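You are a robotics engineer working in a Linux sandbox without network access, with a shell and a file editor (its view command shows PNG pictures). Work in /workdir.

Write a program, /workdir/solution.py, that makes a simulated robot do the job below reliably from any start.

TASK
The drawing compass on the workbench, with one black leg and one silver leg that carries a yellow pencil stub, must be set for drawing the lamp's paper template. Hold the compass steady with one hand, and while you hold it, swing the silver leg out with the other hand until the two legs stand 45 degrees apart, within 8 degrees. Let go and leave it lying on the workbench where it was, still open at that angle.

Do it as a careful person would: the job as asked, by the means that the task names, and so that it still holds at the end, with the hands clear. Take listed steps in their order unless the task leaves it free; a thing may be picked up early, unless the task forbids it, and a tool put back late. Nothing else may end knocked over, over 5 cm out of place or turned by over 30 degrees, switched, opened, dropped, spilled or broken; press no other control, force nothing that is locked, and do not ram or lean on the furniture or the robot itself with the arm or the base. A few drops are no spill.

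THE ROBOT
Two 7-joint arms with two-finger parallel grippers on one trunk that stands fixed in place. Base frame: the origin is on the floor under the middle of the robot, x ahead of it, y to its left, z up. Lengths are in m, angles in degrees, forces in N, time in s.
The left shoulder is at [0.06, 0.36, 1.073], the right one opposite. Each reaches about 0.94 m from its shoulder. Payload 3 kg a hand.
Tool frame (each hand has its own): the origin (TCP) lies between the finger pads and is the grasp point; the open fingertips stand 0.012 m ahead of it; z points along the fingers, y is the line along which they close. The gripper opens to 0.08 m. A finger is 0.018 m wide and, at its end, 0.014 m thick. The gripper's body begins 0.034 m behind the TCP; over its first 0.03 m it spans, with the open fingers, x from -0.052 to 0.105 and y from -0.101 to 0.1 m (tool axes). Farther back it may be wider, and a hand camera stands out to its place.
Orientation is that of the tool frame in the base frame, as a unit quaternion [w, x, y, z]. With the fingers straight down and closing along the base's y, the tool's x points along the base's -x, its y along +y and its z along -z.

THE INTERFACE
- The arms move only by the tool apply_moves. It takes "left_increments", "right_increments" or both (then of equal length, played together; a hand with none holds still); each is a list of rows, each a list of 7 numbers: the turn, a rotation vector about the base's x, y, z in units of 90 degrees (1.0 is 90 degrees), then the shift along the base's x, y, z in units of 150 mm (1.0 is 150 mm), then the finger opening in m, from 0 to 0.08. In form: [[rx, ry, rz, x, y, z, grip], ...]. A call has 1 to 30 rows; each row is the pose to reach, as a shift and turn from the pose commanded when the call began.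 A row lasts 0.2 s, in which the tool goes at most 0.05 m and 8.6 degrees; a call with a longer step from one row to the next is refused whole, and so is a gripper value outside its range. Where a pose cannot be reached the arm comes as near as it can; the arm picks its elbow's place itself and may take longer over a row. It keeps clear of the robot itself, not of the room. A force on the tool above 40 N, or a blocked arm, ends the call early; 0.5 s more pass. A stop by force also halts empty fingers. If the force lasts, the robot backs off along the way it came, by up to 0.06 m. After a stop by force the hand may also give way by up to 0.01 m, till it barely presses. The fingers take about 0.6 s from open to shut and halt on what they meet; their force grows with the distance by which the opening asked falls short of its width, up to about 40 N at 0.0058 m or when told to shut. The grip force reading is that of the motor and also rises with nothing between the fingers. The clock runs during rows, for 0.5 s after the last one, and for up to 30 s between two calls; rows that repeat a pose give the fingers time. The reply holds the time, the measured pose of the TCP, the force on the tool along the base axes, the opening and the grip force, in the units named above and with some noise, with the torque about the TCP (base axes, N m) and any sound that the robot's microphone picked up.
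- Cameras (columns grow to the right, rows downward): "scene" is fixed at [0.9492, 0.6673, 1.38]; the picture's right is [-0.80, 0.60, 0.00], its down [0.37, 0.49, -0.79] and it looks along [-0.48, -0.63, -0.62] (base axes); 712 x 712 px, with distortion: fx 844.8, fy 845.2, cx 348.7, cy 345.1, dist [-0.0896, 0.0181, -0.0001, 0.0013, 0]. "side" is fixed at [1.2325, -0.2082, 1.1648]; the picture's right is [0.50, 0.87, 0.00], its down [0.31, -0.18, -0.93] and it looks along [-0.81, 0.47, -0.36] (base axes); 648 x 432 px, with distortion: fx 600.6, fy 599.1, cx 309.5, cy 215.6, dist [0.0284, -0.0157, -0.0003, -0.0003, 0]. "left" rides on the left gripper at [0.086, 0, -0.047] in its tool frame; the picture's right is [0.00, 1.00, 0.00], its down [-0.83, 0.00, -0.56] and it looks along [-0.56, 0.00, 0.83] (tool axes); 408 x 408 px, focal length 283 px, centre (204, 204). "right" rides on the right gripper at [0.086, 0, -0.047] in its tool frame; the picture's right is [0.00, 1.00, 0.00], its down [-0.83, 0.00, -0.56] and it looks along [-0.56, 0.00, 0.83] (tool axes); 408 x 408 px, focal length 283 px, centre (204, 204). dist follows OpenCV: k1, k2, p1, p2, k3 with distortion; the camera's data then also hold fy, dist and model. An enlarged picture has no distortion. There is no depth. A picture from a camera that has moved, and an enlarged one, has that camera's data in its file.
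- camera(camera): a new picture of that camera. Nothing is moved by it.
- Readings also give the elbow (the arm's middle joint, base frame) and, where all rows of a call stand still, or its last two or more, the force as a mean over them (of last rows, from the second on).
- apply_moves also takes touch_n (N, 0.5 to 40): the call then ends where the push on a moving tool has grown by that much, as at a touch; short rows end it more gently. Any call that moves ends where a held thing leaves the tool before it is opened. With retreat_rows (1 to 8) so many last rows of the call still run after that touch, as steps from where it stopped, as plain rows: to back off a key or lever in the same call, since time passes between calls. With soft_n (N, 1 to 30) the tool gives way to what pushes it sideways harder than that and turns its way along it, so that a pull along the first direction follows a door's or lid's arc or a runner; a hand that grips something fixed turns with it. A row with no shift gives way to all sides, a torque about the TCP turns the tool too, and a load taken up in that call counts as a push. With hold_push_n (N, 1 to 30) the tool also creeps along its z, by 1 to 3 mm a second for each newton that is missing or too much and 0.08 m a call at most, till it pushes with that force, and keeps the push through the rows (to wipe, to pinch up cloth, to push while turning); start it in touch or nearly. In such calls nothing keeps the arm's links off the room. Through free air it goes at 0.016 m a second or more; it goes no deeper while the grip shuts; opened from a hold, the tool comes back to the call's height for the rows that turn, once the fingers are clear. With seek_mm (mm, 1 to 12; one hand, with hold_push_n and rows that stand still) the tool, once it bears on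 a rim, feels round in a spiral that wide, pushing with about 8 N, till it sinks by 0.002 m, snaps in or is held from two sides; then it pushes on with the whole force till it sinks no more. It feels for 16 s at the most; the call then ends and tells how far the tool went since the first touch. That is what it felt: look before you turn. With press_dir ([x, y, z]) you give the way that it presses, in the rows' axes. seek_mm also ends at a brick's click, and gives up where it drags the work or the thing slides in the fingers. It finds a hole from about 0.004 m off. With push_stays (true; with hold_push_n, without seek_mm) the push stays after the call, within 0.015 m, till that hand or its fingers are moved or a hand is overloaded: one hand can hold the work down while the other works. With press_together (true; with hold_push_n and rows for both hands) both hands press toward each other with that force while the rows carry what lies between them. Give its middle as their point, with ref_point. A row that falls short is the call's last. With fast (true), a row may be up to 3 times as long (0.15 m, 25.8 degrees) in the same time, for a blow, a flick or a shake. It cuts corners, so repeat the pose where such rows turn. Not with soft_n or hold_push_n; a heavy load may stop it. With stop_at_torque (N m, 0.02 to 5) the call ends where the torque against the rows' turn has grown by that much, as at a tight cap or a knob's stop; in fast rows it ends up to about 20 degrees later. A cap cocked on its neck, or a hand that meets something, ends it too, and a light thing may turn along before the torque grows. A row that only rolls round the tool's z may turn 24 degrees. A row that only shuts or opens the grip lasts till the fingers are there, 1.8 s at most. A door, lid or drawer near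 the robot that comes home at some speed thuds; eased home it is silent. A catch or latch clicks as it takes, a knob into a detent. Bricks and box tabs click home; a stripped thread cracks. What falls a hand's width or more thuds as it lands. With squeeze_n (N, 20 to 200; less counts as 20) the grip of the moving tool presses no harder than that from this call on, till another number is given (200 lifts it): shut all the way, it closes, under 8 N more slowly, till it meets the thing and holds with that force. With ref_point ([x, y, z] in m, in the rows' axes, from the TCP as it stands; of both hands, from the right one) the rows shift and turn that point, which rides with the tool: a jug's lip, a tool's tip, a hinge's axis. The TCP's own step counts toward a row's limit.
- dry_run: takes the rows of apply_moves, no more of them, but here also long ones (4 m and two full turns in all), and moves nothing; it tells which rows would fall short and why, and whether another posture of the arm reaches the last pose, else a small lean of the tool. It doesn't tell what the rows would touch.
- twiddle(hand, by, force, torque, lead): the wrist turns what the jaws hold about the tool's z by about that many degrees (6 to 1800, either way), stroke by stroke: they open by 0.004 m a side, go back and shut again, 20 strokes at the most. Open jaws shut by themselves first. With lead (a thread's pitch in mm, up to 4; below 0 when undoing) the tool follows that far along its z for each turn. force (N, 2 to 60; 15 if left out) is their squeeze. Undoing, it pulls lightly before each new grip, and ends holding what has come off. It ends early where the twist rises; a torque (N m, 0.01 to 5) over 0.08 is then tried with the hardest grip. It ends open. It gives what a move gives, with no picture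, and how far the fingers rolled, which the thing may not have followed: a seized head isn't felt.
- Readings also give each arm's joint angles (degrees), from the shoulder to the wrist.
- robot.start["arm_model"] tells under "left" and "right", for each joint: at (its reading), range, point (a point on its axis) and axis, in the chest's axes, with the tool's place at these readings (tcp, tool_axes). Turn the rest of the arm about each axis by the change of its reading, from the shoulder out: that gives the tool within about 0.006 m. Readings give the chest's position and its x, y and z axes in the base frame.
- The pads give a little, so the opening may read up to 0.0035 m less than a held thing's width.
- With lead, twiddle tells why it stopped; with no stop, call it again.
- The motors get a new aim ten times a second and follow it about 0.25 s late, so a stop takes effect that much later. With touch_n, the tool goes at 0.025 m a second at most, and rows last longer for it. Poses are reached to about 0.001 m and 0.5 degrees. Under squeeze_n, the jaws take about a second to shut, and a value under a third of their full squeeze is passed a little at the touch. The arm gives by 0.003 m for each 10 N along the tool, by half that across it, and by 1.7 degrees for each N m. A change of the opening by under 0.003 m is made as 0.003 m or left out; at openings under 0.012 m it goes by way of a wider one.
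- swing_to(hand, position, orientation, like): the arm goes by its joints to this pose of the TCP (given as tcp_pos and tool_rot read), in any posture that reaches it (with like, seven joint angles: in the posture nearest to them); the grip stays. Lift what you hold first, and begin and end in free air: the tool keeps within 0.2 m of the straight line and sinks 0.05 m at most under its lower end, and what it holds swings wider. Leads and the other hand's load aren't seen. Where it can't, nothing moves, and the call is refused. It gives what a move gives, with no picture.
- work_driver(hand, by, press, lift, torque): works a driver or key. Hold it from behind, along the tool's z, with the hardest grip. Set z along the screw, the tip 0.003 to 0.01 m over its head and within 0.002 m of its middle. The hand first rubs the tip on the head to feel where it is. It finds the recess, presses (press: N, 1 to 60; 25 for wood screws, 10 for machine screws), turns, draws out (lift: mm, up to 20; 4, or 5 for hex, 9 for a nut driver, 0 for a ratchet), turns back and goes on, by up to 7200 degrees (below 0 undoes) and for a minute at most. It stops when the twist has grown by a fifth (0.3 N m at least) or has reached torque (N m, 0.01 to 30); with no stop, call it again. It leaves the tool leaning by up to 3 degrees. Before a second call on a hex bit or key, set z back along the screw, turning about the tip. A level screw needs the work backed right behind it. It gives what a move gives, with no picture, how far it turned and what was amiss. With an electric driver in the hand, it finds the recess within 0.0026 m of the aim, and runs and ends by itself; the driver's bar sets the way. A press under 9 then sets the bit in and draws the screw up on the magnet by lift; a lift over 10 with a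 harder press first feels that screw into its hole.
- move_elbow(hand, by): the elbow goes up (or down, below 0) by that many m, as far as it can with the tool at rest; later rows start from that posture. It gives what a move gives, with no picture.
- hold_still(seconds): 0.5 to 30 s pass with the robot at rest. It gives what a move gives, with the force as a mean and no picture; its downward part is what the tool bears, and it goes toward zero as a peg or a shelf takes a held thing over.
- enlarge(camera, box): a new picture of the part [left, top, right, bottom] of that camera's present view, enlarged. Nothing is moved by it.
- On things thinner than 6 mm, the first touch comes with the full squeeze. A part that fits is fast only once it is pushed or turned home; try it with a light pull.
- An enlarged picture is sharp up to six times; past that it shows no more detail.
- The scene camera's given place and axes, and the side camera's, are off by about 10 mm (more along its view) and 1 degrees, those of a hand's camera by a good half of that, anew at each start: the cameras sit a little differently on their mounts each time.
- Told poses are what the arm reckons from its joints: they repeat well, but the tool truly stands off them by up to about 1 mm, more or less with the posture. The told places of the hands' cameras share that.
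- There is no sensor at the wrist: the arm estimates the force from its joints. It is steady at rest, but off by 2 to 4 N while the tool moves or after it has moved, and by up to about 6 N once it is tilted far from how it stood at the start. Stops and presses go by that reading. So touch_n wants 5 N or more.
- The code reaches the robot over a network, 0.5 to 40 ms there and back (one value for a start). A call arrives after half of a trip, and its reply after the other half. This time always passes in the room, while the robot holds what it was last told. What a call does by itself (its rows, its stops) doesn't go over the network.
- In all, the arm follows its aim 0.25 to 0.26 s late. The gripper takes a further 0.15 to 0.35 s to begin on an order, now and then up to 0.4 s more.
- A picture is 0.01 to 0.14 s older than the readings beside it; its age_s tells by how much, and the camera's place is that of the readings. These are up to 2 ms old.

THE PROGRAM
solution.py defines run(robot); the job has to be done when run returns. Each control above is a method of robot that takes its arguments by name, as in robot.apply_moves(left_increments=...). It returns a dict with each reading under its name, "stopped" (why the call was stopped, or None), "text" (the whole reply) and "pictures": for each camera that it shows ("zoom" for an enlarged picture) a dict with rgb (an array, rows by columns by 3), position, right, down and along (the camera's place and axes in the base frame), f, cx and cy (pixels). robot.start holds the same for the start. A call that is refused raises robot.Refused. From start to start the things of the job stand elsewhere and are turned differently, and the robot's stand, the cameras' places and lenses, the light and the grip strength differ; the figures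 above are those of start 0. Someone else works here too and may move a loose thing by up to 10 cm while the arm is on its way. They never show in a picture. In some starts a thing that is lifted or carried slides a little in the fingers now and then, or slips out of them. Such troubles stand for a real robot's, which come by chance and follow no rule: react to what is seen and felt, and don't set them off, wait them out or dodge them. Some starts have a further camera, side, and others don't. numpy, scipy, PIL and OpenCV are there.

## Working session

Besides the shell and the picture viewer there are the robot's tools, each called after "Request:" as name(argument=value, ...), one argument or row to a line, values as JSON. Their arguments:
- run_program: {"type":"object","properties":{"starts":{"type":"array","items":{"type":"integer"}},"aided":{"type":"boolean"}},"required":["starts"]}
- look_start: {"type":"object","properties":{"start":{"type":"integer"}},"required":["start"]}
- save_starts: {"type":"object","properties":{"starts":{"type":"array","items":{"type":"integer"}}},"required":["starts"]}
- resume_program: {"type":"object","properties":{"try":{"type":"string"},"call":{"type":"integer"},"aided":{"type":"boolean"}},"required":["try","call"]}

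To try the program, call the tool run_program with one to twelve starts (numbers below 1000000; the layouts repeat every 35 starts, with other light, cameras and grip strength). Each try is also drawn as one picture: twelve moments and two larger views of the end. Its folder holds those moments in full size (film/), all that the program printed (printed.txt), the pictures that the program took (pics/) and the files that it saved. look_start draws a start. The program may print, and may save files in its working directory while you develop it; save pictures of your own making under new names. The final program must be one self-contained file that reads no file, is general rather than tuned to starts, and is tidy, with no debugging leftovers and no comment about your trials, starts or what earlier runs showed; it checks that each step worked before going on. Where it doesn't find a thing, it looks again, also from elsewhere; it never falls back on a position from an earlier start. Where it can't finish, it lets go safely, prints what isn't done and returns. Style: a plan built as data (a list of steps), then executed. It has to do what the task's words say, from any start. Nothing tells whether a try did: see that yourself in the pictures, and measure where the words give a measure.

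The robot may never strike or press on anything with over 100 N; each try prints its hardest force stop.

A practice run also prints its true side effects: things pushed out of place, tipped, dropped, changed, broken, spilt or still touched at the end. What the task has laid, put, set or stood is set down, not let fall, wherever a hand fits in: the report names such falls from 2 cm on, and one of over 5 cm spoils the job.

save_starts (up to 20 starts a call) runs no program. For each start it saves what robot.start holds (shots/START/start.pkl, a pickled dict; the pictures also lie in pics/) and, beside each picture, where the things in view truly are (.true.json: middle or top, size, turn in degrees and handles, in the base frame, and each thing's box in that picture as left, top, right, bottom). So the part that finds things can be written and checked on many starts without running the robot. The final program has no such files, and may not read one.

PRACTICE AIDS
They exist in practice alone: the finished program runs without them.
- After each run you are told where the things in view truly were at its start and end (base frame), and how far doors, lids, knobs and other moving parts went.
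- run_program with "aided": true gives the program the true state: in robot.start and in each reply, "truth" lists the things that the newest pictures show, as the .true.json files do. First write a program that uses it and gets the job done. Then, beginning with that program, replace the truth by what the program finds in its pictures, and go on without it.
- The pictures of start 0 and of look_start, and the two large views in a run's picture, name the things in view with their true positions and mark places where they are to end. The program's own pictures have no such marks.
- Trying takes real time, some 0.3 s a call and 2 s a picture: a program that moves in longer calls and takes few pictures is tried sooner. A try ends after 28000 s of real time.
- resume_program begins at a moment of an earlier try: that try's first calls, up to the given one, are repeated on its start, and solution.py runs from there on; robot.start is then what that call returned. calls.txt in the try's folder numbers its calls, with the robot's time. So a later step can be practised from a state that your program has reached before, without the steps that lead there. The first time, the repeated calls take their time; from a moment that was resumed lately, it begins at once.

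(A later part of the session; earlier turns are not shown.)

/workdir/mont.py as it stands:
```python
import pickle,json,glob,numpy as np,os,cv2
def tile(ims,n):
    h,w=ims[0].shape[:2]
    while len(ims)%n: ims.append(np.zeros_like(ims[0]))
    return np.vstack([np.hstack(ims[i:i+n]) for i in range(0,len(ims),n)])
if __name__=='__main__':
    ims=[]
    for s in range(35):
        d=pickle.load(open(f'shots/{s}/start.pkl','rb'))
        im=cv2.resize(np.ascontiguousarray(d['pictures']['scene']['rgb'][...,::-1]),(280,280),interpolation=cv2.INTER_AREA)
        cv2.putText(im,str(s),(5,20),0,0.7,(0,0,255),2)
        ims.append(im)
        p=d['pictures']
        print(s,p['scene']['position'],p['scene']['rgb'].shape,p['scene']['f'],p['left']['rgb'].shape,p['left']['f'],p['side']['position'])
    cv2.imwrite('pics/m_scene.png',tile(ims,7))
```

```bash
cd /workdir && cat src/d_job.py src/z_dev.py
```

```text
# ------------------------------------------------------------------ moving

ALOFT = 1.06
STANDBY = {hand: shift(0.42, 1.25 * shoulder[1], ALOFT) @ DOWN for hand, shoulder in SHOULDER.items()}
FINGERS = (np.array([(-11, 12, -38), (-11, -32, -38)]) * MM, np.array([(9, 32, 12), (9, -12, 12)]) * MM)


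def glide(hand, start, end, step=0.03):
    """Poses along the straight line, turning the way that the wrist's roll allows."""
    headings = [np.degrees(np.arctan2(-tool[0, 1], tool[1, 1])) for tool in (start, end)]
    roll = wrist_roll(hand, end) - wrist_roll(hand, start)
    turn = roll + wrap(headings[1] - headings[0] - roll)
    tilt = (rotation_of(start).inv() * rotation_of(spin("z", -turn) @ end)).as_rotvec()
    way = (end - start)[:3, 3]
    count = int(max(norm(way) / step, (abs(turn) + np.degrees(norm(tilt))) / 5.5)) + 1
    return [shift(*(start[:3, 3] + t * way)) @ spin("z", t * turn) @ turned(rotation_of(start) * Rotation.from_rotvec(t * tilt))
            for t in np.arange(1, count + 1) / count]


class Arms:
    """The robot's two arms, moved by absolute poses."""

    def __init__(self, robot):
        self.robot, self.reading = robot, robot.start
        self.opening = {hand: 0.08 for hand in SHOULDER}
        self.mounts = {hand: Mount() for hand in SHOULDER}
        for hand, mount in self.mounts.items():
            mount.learn(View(robot.start["pictures"][hand]), self.tool(hand), self.width(hand))

    def tool(self, hand):
        w, *xyz = self.reading[hand + "_tool_rot"]
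        return shift(*self.reading[hand + "_tcp_pos"]) @ turned(Rotation.from_quat([*xyz, w]))

    def width(self, hand):
        return self.reading[hand + "_gripper_width"]

    def rows(self, hand, poses):
        start = self.tool(hand)
        return {hand + "_increments": [
            np.r_[rotation_of(pose @ np.linalg.inv(start)).as_rotvec(degrees=True) / 90,
                  (pose - start)[:3, 3] / 0.15, self.opening[hand]].tolist() for pose in poses]}

    def play(self, hand, poses, **options):
        """Go through the poses; returns why the hand stopped early, or None."""
        for first in range(0, len(poses), 30):
            self.reading = self.robot.apply_moves(**self.rows(hand, poses[first:first + 30]), **options)
            if self.reading["stopped"]:
                break
        return self.reading["stopped"]

    def follow(self, hand, poses, **options):
        """Go through the poses and make sure of arriving."""
        stopped = self.play(hand, poses + poses[-1:], **options)
        miss = np.linalg.solve(poses[-1], self.tool(hand))
        if stopped or norm(miss[:3, 3]) > 5 * MM or np.degrees(rotation_of(miss).magnitude()) > 4:
            raise Setback(f"the {hand} hand didn't arrive ({stopped or 'it fell short'})")

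    def go(self, hand, goal, step=0.03, **options):
        self.follow(hand, glide(hand, self.tool(hand), goal, step), **options)

    def sink(self, hand, goal):
        """Go slowly toward the goal; returns whether the hand touched something on the way."""
        return bool(self.play(hand, glide(hand, self.tool(hand), goal, 2 * MM), touch_n=5))

    def rehearse(self, hand, poses):
        sparse = poses[::-1][::len(poses) // 30 + 1][::-1]
        if "would fall short" in self.robot.dry_run(**self.rows(hand, sparse))["text"]:
            raise Setback(f"the {hand} arm can't make that move")

    def travel(self, hand, goal, bench):
        """Go through free air, by way of the point that keeps best clear of the other hand and the things."""
        start, other = self.tool(hand), self.tool(OTHER[hand])
        low = min(start, goal, key=lambda tool: tool[2, 3])

        def route(up, out, bearing):
            via = shift(out * np.cos(bearing), out * np.sin(bearing), up) @ low
            return glide(hand, start, via) + glide(hand, via, goal)

        def cost(poses):
            tools = np.array(poses)
            room = np.minimum([hand_gap(tool, other) for tool in tools], arm_gap(hand, tools, other) + 0.03)
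            return (len(poses) + np.sum(np.maximum(0.06 - room, 0) ** 2) / 0.01 ** 2 + 1e4 * (room.min() < 5 * MM)
                    + 1e3 * (spare_reach(hand, tools).min() < 0) + bench.crowding(moved(tools, HAND_POINTS)).max())

        asides = [(0, 0), *itertools.product((0.07, 0.16), np.arange(8) * np.pi / 4)]
        self.follow(hand, min((route(up, *aside) for up in (0.04, 0.13) for aside in asides), key=cost))

    def jaws(self, hand, opening):
        self.opening[hand] = opening
        self.play(hand, [self.tool(hand)] * 5)

    def look(self, hand):
        """A picture from the hand's camera, which also teaches how that camera sits."""
        view = View(self.robot.camera(camera=hand)["pictures"][hand])
        self.mounts[hand].learn(view, self.tool(hand), self.width(hand))
        view.blinds = [(self.tool(OTHER[hand]), HAND_LOW, HAND_HIGH)]
        if self.opening[hand] == OPENING:
            view.blinds.append((self.tool(hand), *FINGERS))
        return view

    def look_closer(self, hand, view, point):
        middle, half = view.project(point), 105 * view.pixels_per_mm(point)
        corner = np.clip(middle - half, 0, np.maximum(view.size - 2 * half, 0))
        box = np.r_[corner, np.minimum(corner + 2 * half, view.size)].astype(int).tolist()
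        return View(self.robot.enlarge(camera=hand, box=box)["pictures"]["zoom"])

    def corrected(self, hand, view):
        return view.remounted(self.tool(hand), self.mounts[hand].error)


# ----------------------------------------------------------------- the job

ROUNDS = 10
BENCH_HEIGHTS = np.arange(0.66, 0.91, 0.03)
THINNEST, THICKEST = 2 * MM, {"body": 7.5 * MM, "leg": 9 * MM}
SKIM = 0.7 * MM     # the fingertips' height over the bench
HOP = 10 * MM       # an overhanging compass is lifted so much, to clear the bench's edge
PRYING = 4.3 / MM   # the stem's turn in the fingers, per widening of the jaws
MOST_PRYING = 11.0  # turned farther than this, the stem would leave the fingers
HEIGHT_KNOWN, PLACE_KNOWN = np.array([(10, 10, 0.1), (0.5, 0.5, 3)]) * MM
Sighting = namedtuple("Sighting", "score compass bench")


def find(views, centre, half, heights):
    """Search the first view on several levels; returns the match that all views bear out best, or None."""
    found = sorted((search(views[0], np.array([*centre[:2], z]), half) for z in heights), reverse=True)
    score, compass = max(fit(views, rough, np.array([0.1, 0.1, 0.02, 30, 30])) for _, rough in found[:3])
    return compass if score > 0.3 and -3 < compass.angle < 80 else None


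class Job:
    """What is known of the compass and the hands, and the steps that a plan can name."""

    def __init__(self, robot):
        self.robot, self.arms = robot, Arms(robot)
        self.compass = self.bench = self.home = self.rest = None
        self.heights = BENCH_HEIGHTS
        self.touched = False
        self.flex, self.last_swing = 0.0, 0
        self.at_work = {}
        self.shunned = []

    # Looking

    def calibrate(self, hand):
        """Show a hand's camera its finger pads as they stand over a grip."""
        self.park(hand)
        self.arms.jaws(hand, OPENING)
        self.arms.look(hand)

    def likely_places(self):
        """Where to look for the compass: where it was last, where a fixed camera shows it, all over the bench."""
        if self.compass:
            yield self.compass.middle()
        for camera in ("scene", "side"):
            if camera in self.robot.start["pictures"]:
                view = View(self.robot.camera(camera=camera)["pictures"][camera])
                compass = find([view], (0.8, 0.0), 0.5, self.heights[::2])
                if compass:
                    yield compass.middle()
        for x, y in itertools.product((0.8, 0.62), (0.15, -0.15, 0.4, -0.4)):
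            yield np.array([x, y, np.median(self.heights)])

    def view_from_above(self, place):
        """Look at a place from three sides, and closer at what may be the compass."""
        arms = self.arms
        hand = min(SHOULDER, key=lambda hand: norm(place - SHOULDER[hand]))
        dx, dy, _ = place - SHOULDER[hand]
        ray = shift(*SHOULDER[hand][:2], ALOFT) @ spin("z", np.degrees(np.arctan2(dy, dx)))
        ahead = min(np.hypot(dx, dy) - 0.07, 0.77)
        self.park(OTHER[hand])
        arms.opening[hand] = 0.08
        views = []
        for back, aside in ((0.07, 0.05), (0.07, -0.05), (0.0, 0.0)):
            arms.go(hand, ray @ shift(ahead - back, aside) @ DOWN @ spin("y", -10))
            views.insert(0, arms.look(hand))
        views = [arms.corrected(hand, view) for view in views]
        rough = find(views, place, 0.3, self.heights)
        sighting = Sighting(0.0, None, None)
        if rough:
            close = arms.corrected(hand, arms.look_closer(hand, views[0], rough.middle()))
            sighting = Sighting(*fit([close], rough, np.array([0.02, 0.02, 0.01, 10, 10])), Bench(views, rough))
        self.park(hand)
        return sighting

    def survey(self):
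        best = Sighting(0.45, None, None)
        for place in self.likely_places():
            best = max(best, self.view_from_above(place), key=lambda sighting: sighting.score)
            if best.score > 0.65:
                break
        if not best.compass:
            raise Setback("the compass is nowhere to be seen")
        self.compass, self.bench = best.compass, best.bench
        if not self.touched:
            self.home = self.rest = self.compass
        self.flex = np.clip(self.flex + self.last_swing * (GOAL - self.compass.angle), -4, 8)
        self.last_swing = 0

    def sight(self, view, guess, doubt):
        """From just above the grip: make sure that the compass is still there, and just where."""
        score, compass = fit([view], guess, np.array([*doubt, 5, 2]))
        far, turn = self.compass.offset(compass)
        if score < 0.27 or far > 0.014 or turn > 12:
            raise Setback("the compass isn't where it should be")
        self.compass = compass

    # Steps

    def holds(self):
        return [grip for hand, grip in self.at_work.items() if grip and self.arms.width(hand) > THINNEST]

    def hover(self, grip):
        """Bring the open hand over its grip; returns what its camera sees."""
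        self.at_work[grip.hand] = None
        self.arms.opening[grip.hand] = OPENING
        self.arms.travel(grip.hand, tool_for(grip, self.compass) @ HOVER, self.bench)
        return self.arms.corrected(grip.hand, self.arms.look(grip.hand))

    def take(self, grip):
        """Grip a part at the bench's level, which the first hand feels."""
        first, view = not self.holds(), self.hover(grip)
        self.sight(view, self.compass, HEIGHT_KNOWN)
        floor = self.compass.z + self.feel_bench(grip)
        if first and np.isfinite(floor):
            self.sight(view, self.compass._replace(z=floor), HEIGHT_KNOWN)
            self.heights = [floor]
        self.close_on(grip, max(floor + SKIM - self.compass.z, 0))

    def catch(self, grip):
        """Grip a part that sags over the bench's edge, at the height where it is seen."""
        self.sight(self.hover(grip), self.compass, PLACE_KNOWN)
        self.arms.opening[grip.hand] = NARROW
        self.close_on(grip, max(self.feel_bench(grip) + SKIM, -2 * MM))

    def feel_bench(self, grip):
        """Let the fingertips down till they touch twice alike; returns how much higher than expected."""
        arms, hand, tool = self.arms, grip.hand, tool_for(grip, self.compass)
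        arms.go(hand, shift(z=LIFT) @ tool, 0.005, touch_n=8)
        last = np.inf
        for _ in range(4):
            if not arms.sink(hand, shift(z=-8 * MM) @ tool):
                return -np.inf
            height = arms.tool(hand)[2, 3] - tool[2, 3]
            if abs(height - last) < 0.7 * MM and height < 6.5 * MM:
                return height
            last = height
            arms.go(hand, shift(z=height + 3 * MM) @ tool)
        raise Setback(f"something is under the {hand} hand's fingers")

    def close_on(self, grip, height):
        """Shut the jaws; where they catch the hub or the clamp, try again a little farther out."""
        arms, hand = self.arms, grip.hand
        opening = arms.opening[hand]
        for _ in range(3):
            tool = shift(z=height) @ tool_for(grip, self.compass)
            arms.go(hand, tool)
            arms.jaws(hand, 0.0)
            if arms.width(hand) < THICKEST[grip.part]:
                break
            arms.jaws(hand, opening)
            outward = tool[:2, 3] - self.compass.middle()[:2]
            self.compass = self.compass.slid(*outward / norm(outward) * 3 * MM, 0)
        if not THINNEST < arms.width(hand) < THICKEST[grip.part]:
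            raise Setback(f"the {hand} hand has no proper hold")
        self.at_work[hand], self.touched = grip, True

    def lead(self, grip, stages, limit):
        """Move the gripped part through these stages, pushing no harder than the limit."""
        arms, hand = self.arms, grip.hand
        held = np.linalg.solve(self.compass.frame(grip.part), arms.tool(hand))
        poses = [stage.frame(grip.part) @ held for stage in stages]
        arms.rehearse(hand, poses)
        arms.follow(hand, poses, touch_n=limit)
        self.compass = stages[-1]
        if len(self.holds()) < len(self.at_work):
            raise Setback("the compass has slipped out of the fingers")

    def slide(self, grip, place):
        far, turn = self.compass.offset(place)
        stages = self.compass.way_to(place._replace(angle=self.compass.angle), int(far / 0.006 + turn / 3) + 2)
        self.lead(grip, stages[1:], 12)

    def carry(self, grip, place):
        """Lift the compass clear of the bench's edge, take it to the place and set it down."""
        level = self.compass.z
        self.lead(grip, [self.compass._replace(z=level + HOP)], 12)
        self.slide(grip, place)
        self.arms.sink(grip.hand, shift(z=-HOP) @ self.arms.tool(grip.hand))
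        self.compass = self.compass._replace(z=level)

    def swing(self, grip):
        """Swing the leg past the goal by as much as the hold on the stem gives, and ease back.

        The hand also twists and pushes the pencil, which takes load off that hold;
        it does so more as the stem pries the jaws apart, but keeps clear of the other hand.
        """
        arms, holder, start = self.arms, OTHER[grip.hand], self.compass
        held = np.linalg.solve(start.frame("leg"), arms.tool(grip.hand))
        way, snug = np.sign(GOAL - start.angle), arms.width(holder)
        angle, prying, urge = start.angle, 0.0, 4.0
        while prying < MOST_PRYING and (rest := way * (GOAL - angle) + self.flex + prying) > 1.5:
            aim = angle + way * min(rest, 8)
            stages = [start._replace(angle=aim).urged(way * by) for by in np.linspace(urge, 0, 9)]
            stages = [stage for stage in stages if hand_gap(stage.frame("leg") @ held, arms.tool(holder)) > 10 * MM]
            if not stages:
                break
            self.lead(grip, self.compass.way_to(stages[0], 7)[1:] + stages[:1], 30)
            angle, prying = aim, PRYING * (arms.width(holder) - snug)
            urge = np.clip(3 + prying, urge, 8)
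        eased = start._replace(angle=angle - way * (self.flex + prying))
        self.lead(grip, self.compass.way_to(eased, 8)[1:], 30)
        if abs(eased.angle - GOAL) > 4:
            raise Setback("the hold on the stem gives too much")
        self.last_swing = way

    def leave(self, hand):
        """Let go and get clear."""
        arms, tool = self.arms, self.arms.tool(hand)
        self.at_work[hand] = None
        if not arms.opening[hand]:
            arms.jaws(hand, OPENING if self.bench.inside(tool[:3, 3]) > 0 else NARROW)
            if arms.width(hand) < arms.opening[hand] - 4 * MM:
                raise Setback(f"the {hand} hand doesn't open")
        if tool[2, 3] < self.compass.z + 0.04:
            arms.follow(hand, glide(hand, tool, shift(z=LIFT) @ tool, 0.005)
                        + glide(hand, shift(z=LIFT) @ tool, tool @ HOVER, 0.015))
        arms.travel(hand, STANDBY[hand], self.bench)
        del self.at_work[hand]

    def park(self, hand):
        if norm((self.arms.tool(hand) - STANDBY[hand])[:3, 3]) > 0.01:
            self.arms.go(hand, STANDBY[hand])

    # Rounds

    def planner(self):
        return Planner(self.bench, self.compass, self.home, self.shunned)

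    def plan(self):
        """The steps that are still to do."""
        planner, (far, turn) = self.planner(), self.rest.offset(self.compass)
        if abs(self.compass.angle - GOAL) > 5:
            plan = planner.opening()
            plan = plan if plan.steps else planner.fetching()
        elif far > 0.012 or turn > 8:
            plan = planner.moving(planner.homes())
        else:
            return []
        if not plan.steps:
            raise Setback("the hands can't get at the compass where it lies")
        self.rest = plan.rest or self.home
        return plan.steps

    def retreat(self):
        """The steps that get the hands clear, the empty ones first."""
        holds = self.holds()
        steps = [("leave", hand) for hand, grip in self.at_work.items() if grip not in holds]
        if holds:
            self.compass = as_held(holds[0], self.arms.tool(holds[0].hand), self.compass)
            steps += self.planner().stowing(holds)
        return steps

    def execute(self, steps):
        for name, *arguments in steps:
            try:
                getattr(self, name)(*arguments)
            except Setback:
                self.shunned += [grip for grip in arguments if isinstance(grip, Grip)]
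                raise


def run(robot):
    job = Job(robot)
    troubles = (Setback, robot.Refused)
    preparations = [("calibrate", "left"), ("calibrate", "right")]
    for _ in range(ROUNDS):
        try:
            job.execute([*preparations, ("survey",)])
            preparations = []
            steps = job.plan()
            if not steps:
                print(f"Done: the compass lies in its place, open at {job.compass.angle:.0f} degrees.")
                return
            job.execute(steps)
        except troubles as trouble:
            print(f"Setback: {trouble}.")
            for step in job.retreat():
                try:
                    job.execute([step])
                except troubles as further:
                    print(f"Setback while letting go: {further}.")
    print("Not done: the compass isn't seen lying in its place, open at 45 degrees.")


# ======== development wrapper
import pickle as _pk, time as _tm
_LOG=[]; _T={}; _OUT=[]
_print=print
def print(*a):
    s=' '.join(map(str,a)); _OUT.append(s)
    if s.startswith(('Setback','Done','Not done','cpu','   TEXT')): _print(s[:150])
def _truth():
    if 'compass leg' not in _T: return None
    l=_T['compass leg']; return Compass(l['pivot'][0],l['pivot'][1],0.78,_T['drawing compass']['yaw'],l['now'])
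def _err(c):
    t=_truth()
    if t is None or c is None: return None
    d=np.linalg.solve(t.frame('body'),c.frame('body'))[:3,3]*1e3
    return np.round([*d,wrap(c.yaw-t.yaw),c.angle-t.angle],1).tolist()
class _R:
    def __init__(s,r): s._r=r; s.start=r.start; s.Refused=r.Refused; s._note('start',r.start)
    def _note(s,n,r):
        for t in r.get('truth',[]) or []: _T[t['name']]=t
        for k,p in (r.get('pictures') or {}).items():
            if n!='start': _LOG.append(('pic',k,p,_truth()))
    def __getattr__(s,n):
        f=getattr(s._r,n)
        def g(**k):
            r=f(**k); s._note(n,r)
            if n=='dry_run' and 'short' in r['text']: print('   dry:',r['text'][:300])
            if n=='apply_moves':
                if r['stopped'] and k.get('touch_n')!=5: print('   stopped:',r['stopped'])
                if 'ound' in r['text'] or 'hud' in r['text']: print('   TEXT',[l for l in r['text'].split('\n') if 'ound' in l or 'hud' in l])
            return r
        return g
def _g(x):
    if isinstance(x,Grip): return f"{x.hand[0]}:{x.part}:{'out' if STYLES[x.style][0] else 'in'}{STYLES[x.style][1]}{'c%d'%STYLES[x.style][2] if STYLES[x.style][2] else ''}"
    if isinstance(x,Compass): return '(%.3f %.3f %.0f %.0f)'%(*x.middle()[:2],x.yaw,x.angle)
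    return str(x)
def _wrap(cls,name,after):
    f=getattr(cls,name)
    def g(self,*a,**k):
        r=f(self,*a,**k); after(self,r,*a); return r
    setattr(cls,name,g)
def _state(j):
    r=j.arms.reading
    return f"t={r['clock']} w={r['left_gripper_width']},{r['right_gripper_width']} g={r['left_grasp_force']},{r['right_grasp_force']} Mz={r['left_moment'][2]},{r['right_moment'][2]} true={_g(_truth())} err={_err(j.compass)}"
_wrap(Job,'lead',lambda j,r,g,st,lim:(lim>15 or len(st)==1) and print('    lead',round(j.compass.angle,1),_state(j)))
for _n in ('take','catch','slide','carry','leave'): _wrap(Job,_n,lambda j,r,*a,_n=_n:print(' ',_n,*map(_g,a),_state(j)))
_wrap(Job,'survey',lambda j,r:print('survey',_g(j.compass),'err',_err(j.compass),'edge',np.round(j.bench.edge[0],3),np.round(j.bench.inward[1],2),'inside',round(j.bench.inside(j.compass.balance_point()),3),'things',len(j.bench.things),'t',j.arms.reading['clock']))
_wrap(Job,'plan',lambda j,r:print('plan',[(s[0],*map(_g,s[1:])) for s in r]))
_wrap(Job,'retreat',lambda j,r:print('retreat',[(s[0],*map(_g,s[1:])) for s in r]))
_wrap(Arms,'jaws',lambda a,r,h,o:o==0 and print('    shut',a.width(h)))
_wrap(Job,'feel_bench',lambda j,r,g:print('    feel',round(r*1e3,1)))
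_wrap(Arms,'look',lambda a,r,h:_LOG.append(('look',h,a.tool(h),a.tool(OTHER[h]),a.width(h),a.mounts[h].error.copy())))
_fit=fit
def fit(views,guess,doubt):
    r=_fit(views,guess,doubt); _LOG.append(('fit',len(views),tuple(guess),doubt,r[0],tuple(r[1])))
    if doubt[0]<0.05: print('    fit',len(views),'score',round(r[0],2),'guess',_err(guess),'->',_err(r[1]) or _g(r[1]))
    return r
_run=run
def run(robot):
    try: _run(_R(robot))
    finally:
        _pk.dump([tuple(tuple(y) if isinstance(y,Compass) else y for y in x) for x in _LOG],open('log.pkl','wb')); print('cpu',round(_tm.process_time())); open('dev.txt','w').write('\n'.join(_OUT)+'\n')
```

```bash
cd /workdir && ls && cat th.py tz.py tb.py rs.sh && ls runs* 2>/dev/null | head -50
```

```text
body.py
bundle.py
core.py
h.py
mk.sh
mont.py
pics
rect.py
rs.sh
runs
shots
solution.py
src
src_009
src_010
start0
summ.py
t1.py
t2.py
t3.py
t4.py
tb.py
tdry.py
te.py
th.py
tl.py
tm.py
tp.py
tp2.py
tq.py
ts.py
tv.py
tz.py
vis.py
x_dry.py
x_gap.py
x_hold.py
x_look.py
import sys,glob,pickle
from core import *
from tb import load
def err(t,c,part):
    d=np.linalg.solve(t.frame(part),c.frame(part))
    P=PINCHES[part][1]; e=(d@P-P)[:3,3]*1e3
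    return np.round([*e,wrap(c.yaw-t.yaw),c.angle-t.angle],1)
def hovers(pat):
    out=[]
    for run in sorted(glob.glob('runs/'+pat)):
        for d in load(run[5:]):
            if 'guess' in d and d['truth'] and d['width']<0.03 and d['truth'].offset(d['guess'])[0]<0.02:
                t=d['truth']; tip=(d['tool']@shift(z=0.06))[:3,3]
                d['part']=min(PINCHES,key=lambda p:norm((t.frame(p)@PINCHES[p][1])[:3,3]-tip)); d['run']=run[5:]
                v=View(d['pic']); v.blinds=[(d['other'],HAND_LOW,HAND_HIGH),(d['tool'],*FINGERS)]
                d['view']=v.remounted(d['tool'],d['error']); out.append(d)
    return out
if __name__=='__main__':
    for d in hovers(sys.argv[1]):
        t=d['truth']; row=[]
        for g,doubt in ((d['guess'],[0.01,0.01,0.001,5,2]),(d['guess'],[0.01,0.01,0.004,5,2]),(d['got']._replace(z=0.7803),[0.01,0.01,0.0001,5,2])):
            s,c=fit([d['view']],g,np.array(doubt)); row.append('%.2f %-28s'%(s,' '.join('%4.1f'%x for x in err(t,c,d['part']))))
        print('%-12s %-5s %-4s'%(d['run'],d['hand'],d['part']),'|'.join(row),flush=True)
import sys,glob,pickle
from core import *
from tb import load
def e(t,c):
    return ' '.join('%4.1f'%x for x in [*(c.middle()-t.middle())*1e3,wrap(c.yaw-t.yaw),c.angle-t.angle])
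def surveys(pat):
    out=[]
    for run in sorted(glob.glob('runs/'+pat)):
        L=load(run[5:])
        for i,d in enumerate(L):
            if d['cam']=='zoom' and i>=3 and all('hand' in x for x in L[i-3:i]) and d['truth'] and d['truth'].x>0.65-0.2:
                S=L[i-3:i][::-1]; out.append(dict(run=run[5:],truth=d['truth'],hand=S[0]['hand'],error=S[0]['error'],tools=[x['tool'] for x in S],views=[View(x['pic']) for x in S],close=View(d['pic'])))
                if run.endswith('start3'): break
    return out
if __name__=='__main__':
  for s in surveys(sys.argv[1]):
    t=s['truth']; V=[v.remounted(T,s['error']) for v,T in zip(s['views'],s['tools'])]; C=s['close'].remounted(s['tools'][0],s['error'])
    s1,c1=fit(V,t,np.array([0.1,0.1,0.02,30,30])); s2,c2=fit([C],c1,np.array([0.01,0.01,0.001,10,10])); s3,c3=fit([C],c1,np.array([0.02,0.02,0.02,10,10]))
    print('%-12s %-5s'%(s['run'],s['hand']),'%.2f'%s1,e(t,c1),'| %.2f'%s2,e(t,c2),'| %.2f'%s3,e(t,c3),'|',np.round(s['error'],1),flush=True)
import sys,pickle
from core import *
from mont import tile
def load(run):
    L=pickle.load(open(f'runs/{run}/log.pkl','rb')); out=[]
    for i,e in enumerate(L):
        if e[0]=='pic':
            d=dict(cam=e[1],pic=e[2],truth=Compass(*e[3]) if e[3] else None)
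            if i+1<len(L) and L[i+1][0]=='look': d.update(hand=L[i+1][1],tool=L[i+1][2],other=L[i+1][3],width=L[i+1][4],error=L[i+1][5])
            if i+2<len(L) and L[i+2][0]=='fit' and L[i+2][1]==1 and 'hand' in d: d.update(guess=Compass(*L[i+2][2]),score=L[i+2][4],got=Compass(*L[i+2][5]))
            out.append(d)
    return out
if __name__=='__main__':
    ims=[]
    for run in sys.argv[1:]:
        D=[d for d in load(run) if 'hand' in d][:3][::-1]; V=[View(d['pic']).remounted(d['tool'],D[0]['error']) for d in D]
        c=D[0]['truth']._replace(z=0.782); B=Bench(V,c); im=cv2.resize(D[0]['pic']['rgb'][...,::-1],None,fx=1.5,fy=1.5)
        for p in B.things:
            h=(p[2]-c.z); u=V[0].project(p)*1.5; cv2.circle(im,(int(u[0]),int(u[1])),0,(0,0,255) if h>.05 else (0,200,255) if h>.012 else (255,0,0),-1)
        a,b=(V[0].project(B.edge+k*np.cross(B.inward,UP))*1.5 for k in (-.3,.3)); cv2.line(im,tuple(a.astype(int)),tuple(b.astype(int)),(0,255,0),1)
        cv2.putText(im,run,(5,15),0,.5,(0,255,255)); ims.append(im)
    cv2.imwrite('pics/z.png',tile(ims,min(3,len(ims))))
for d in /workdir/runs/$1; do echo "== $(basename $d)"; grep -E "${2:-.}" $d/dev.txt | cut -c1-${3:-200}; done
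003_start0
004_start0
005_start29
006_start1
006_start10
006_start14
006_start16
006_start2
006_start20
006_start25
006_start3
006_start5
006_start6
006_start8
006_start9
007_start0
007_start29
008_start2
009_start1
009_start10
009_start16
009_start20
009_start25
009_start26
009_start3
009_start4
009_start5
009_start6
009_start7
009_start8
010_start10
010_start3
010_start30
010_start4
010_start5
010_start8
011_start5
012_start5
013_start29
013_start5
014_start3
014_start38
014_start4
014_start5
014_start73
014_start8
015_start73
016_start108
016_start143
016_start35
```

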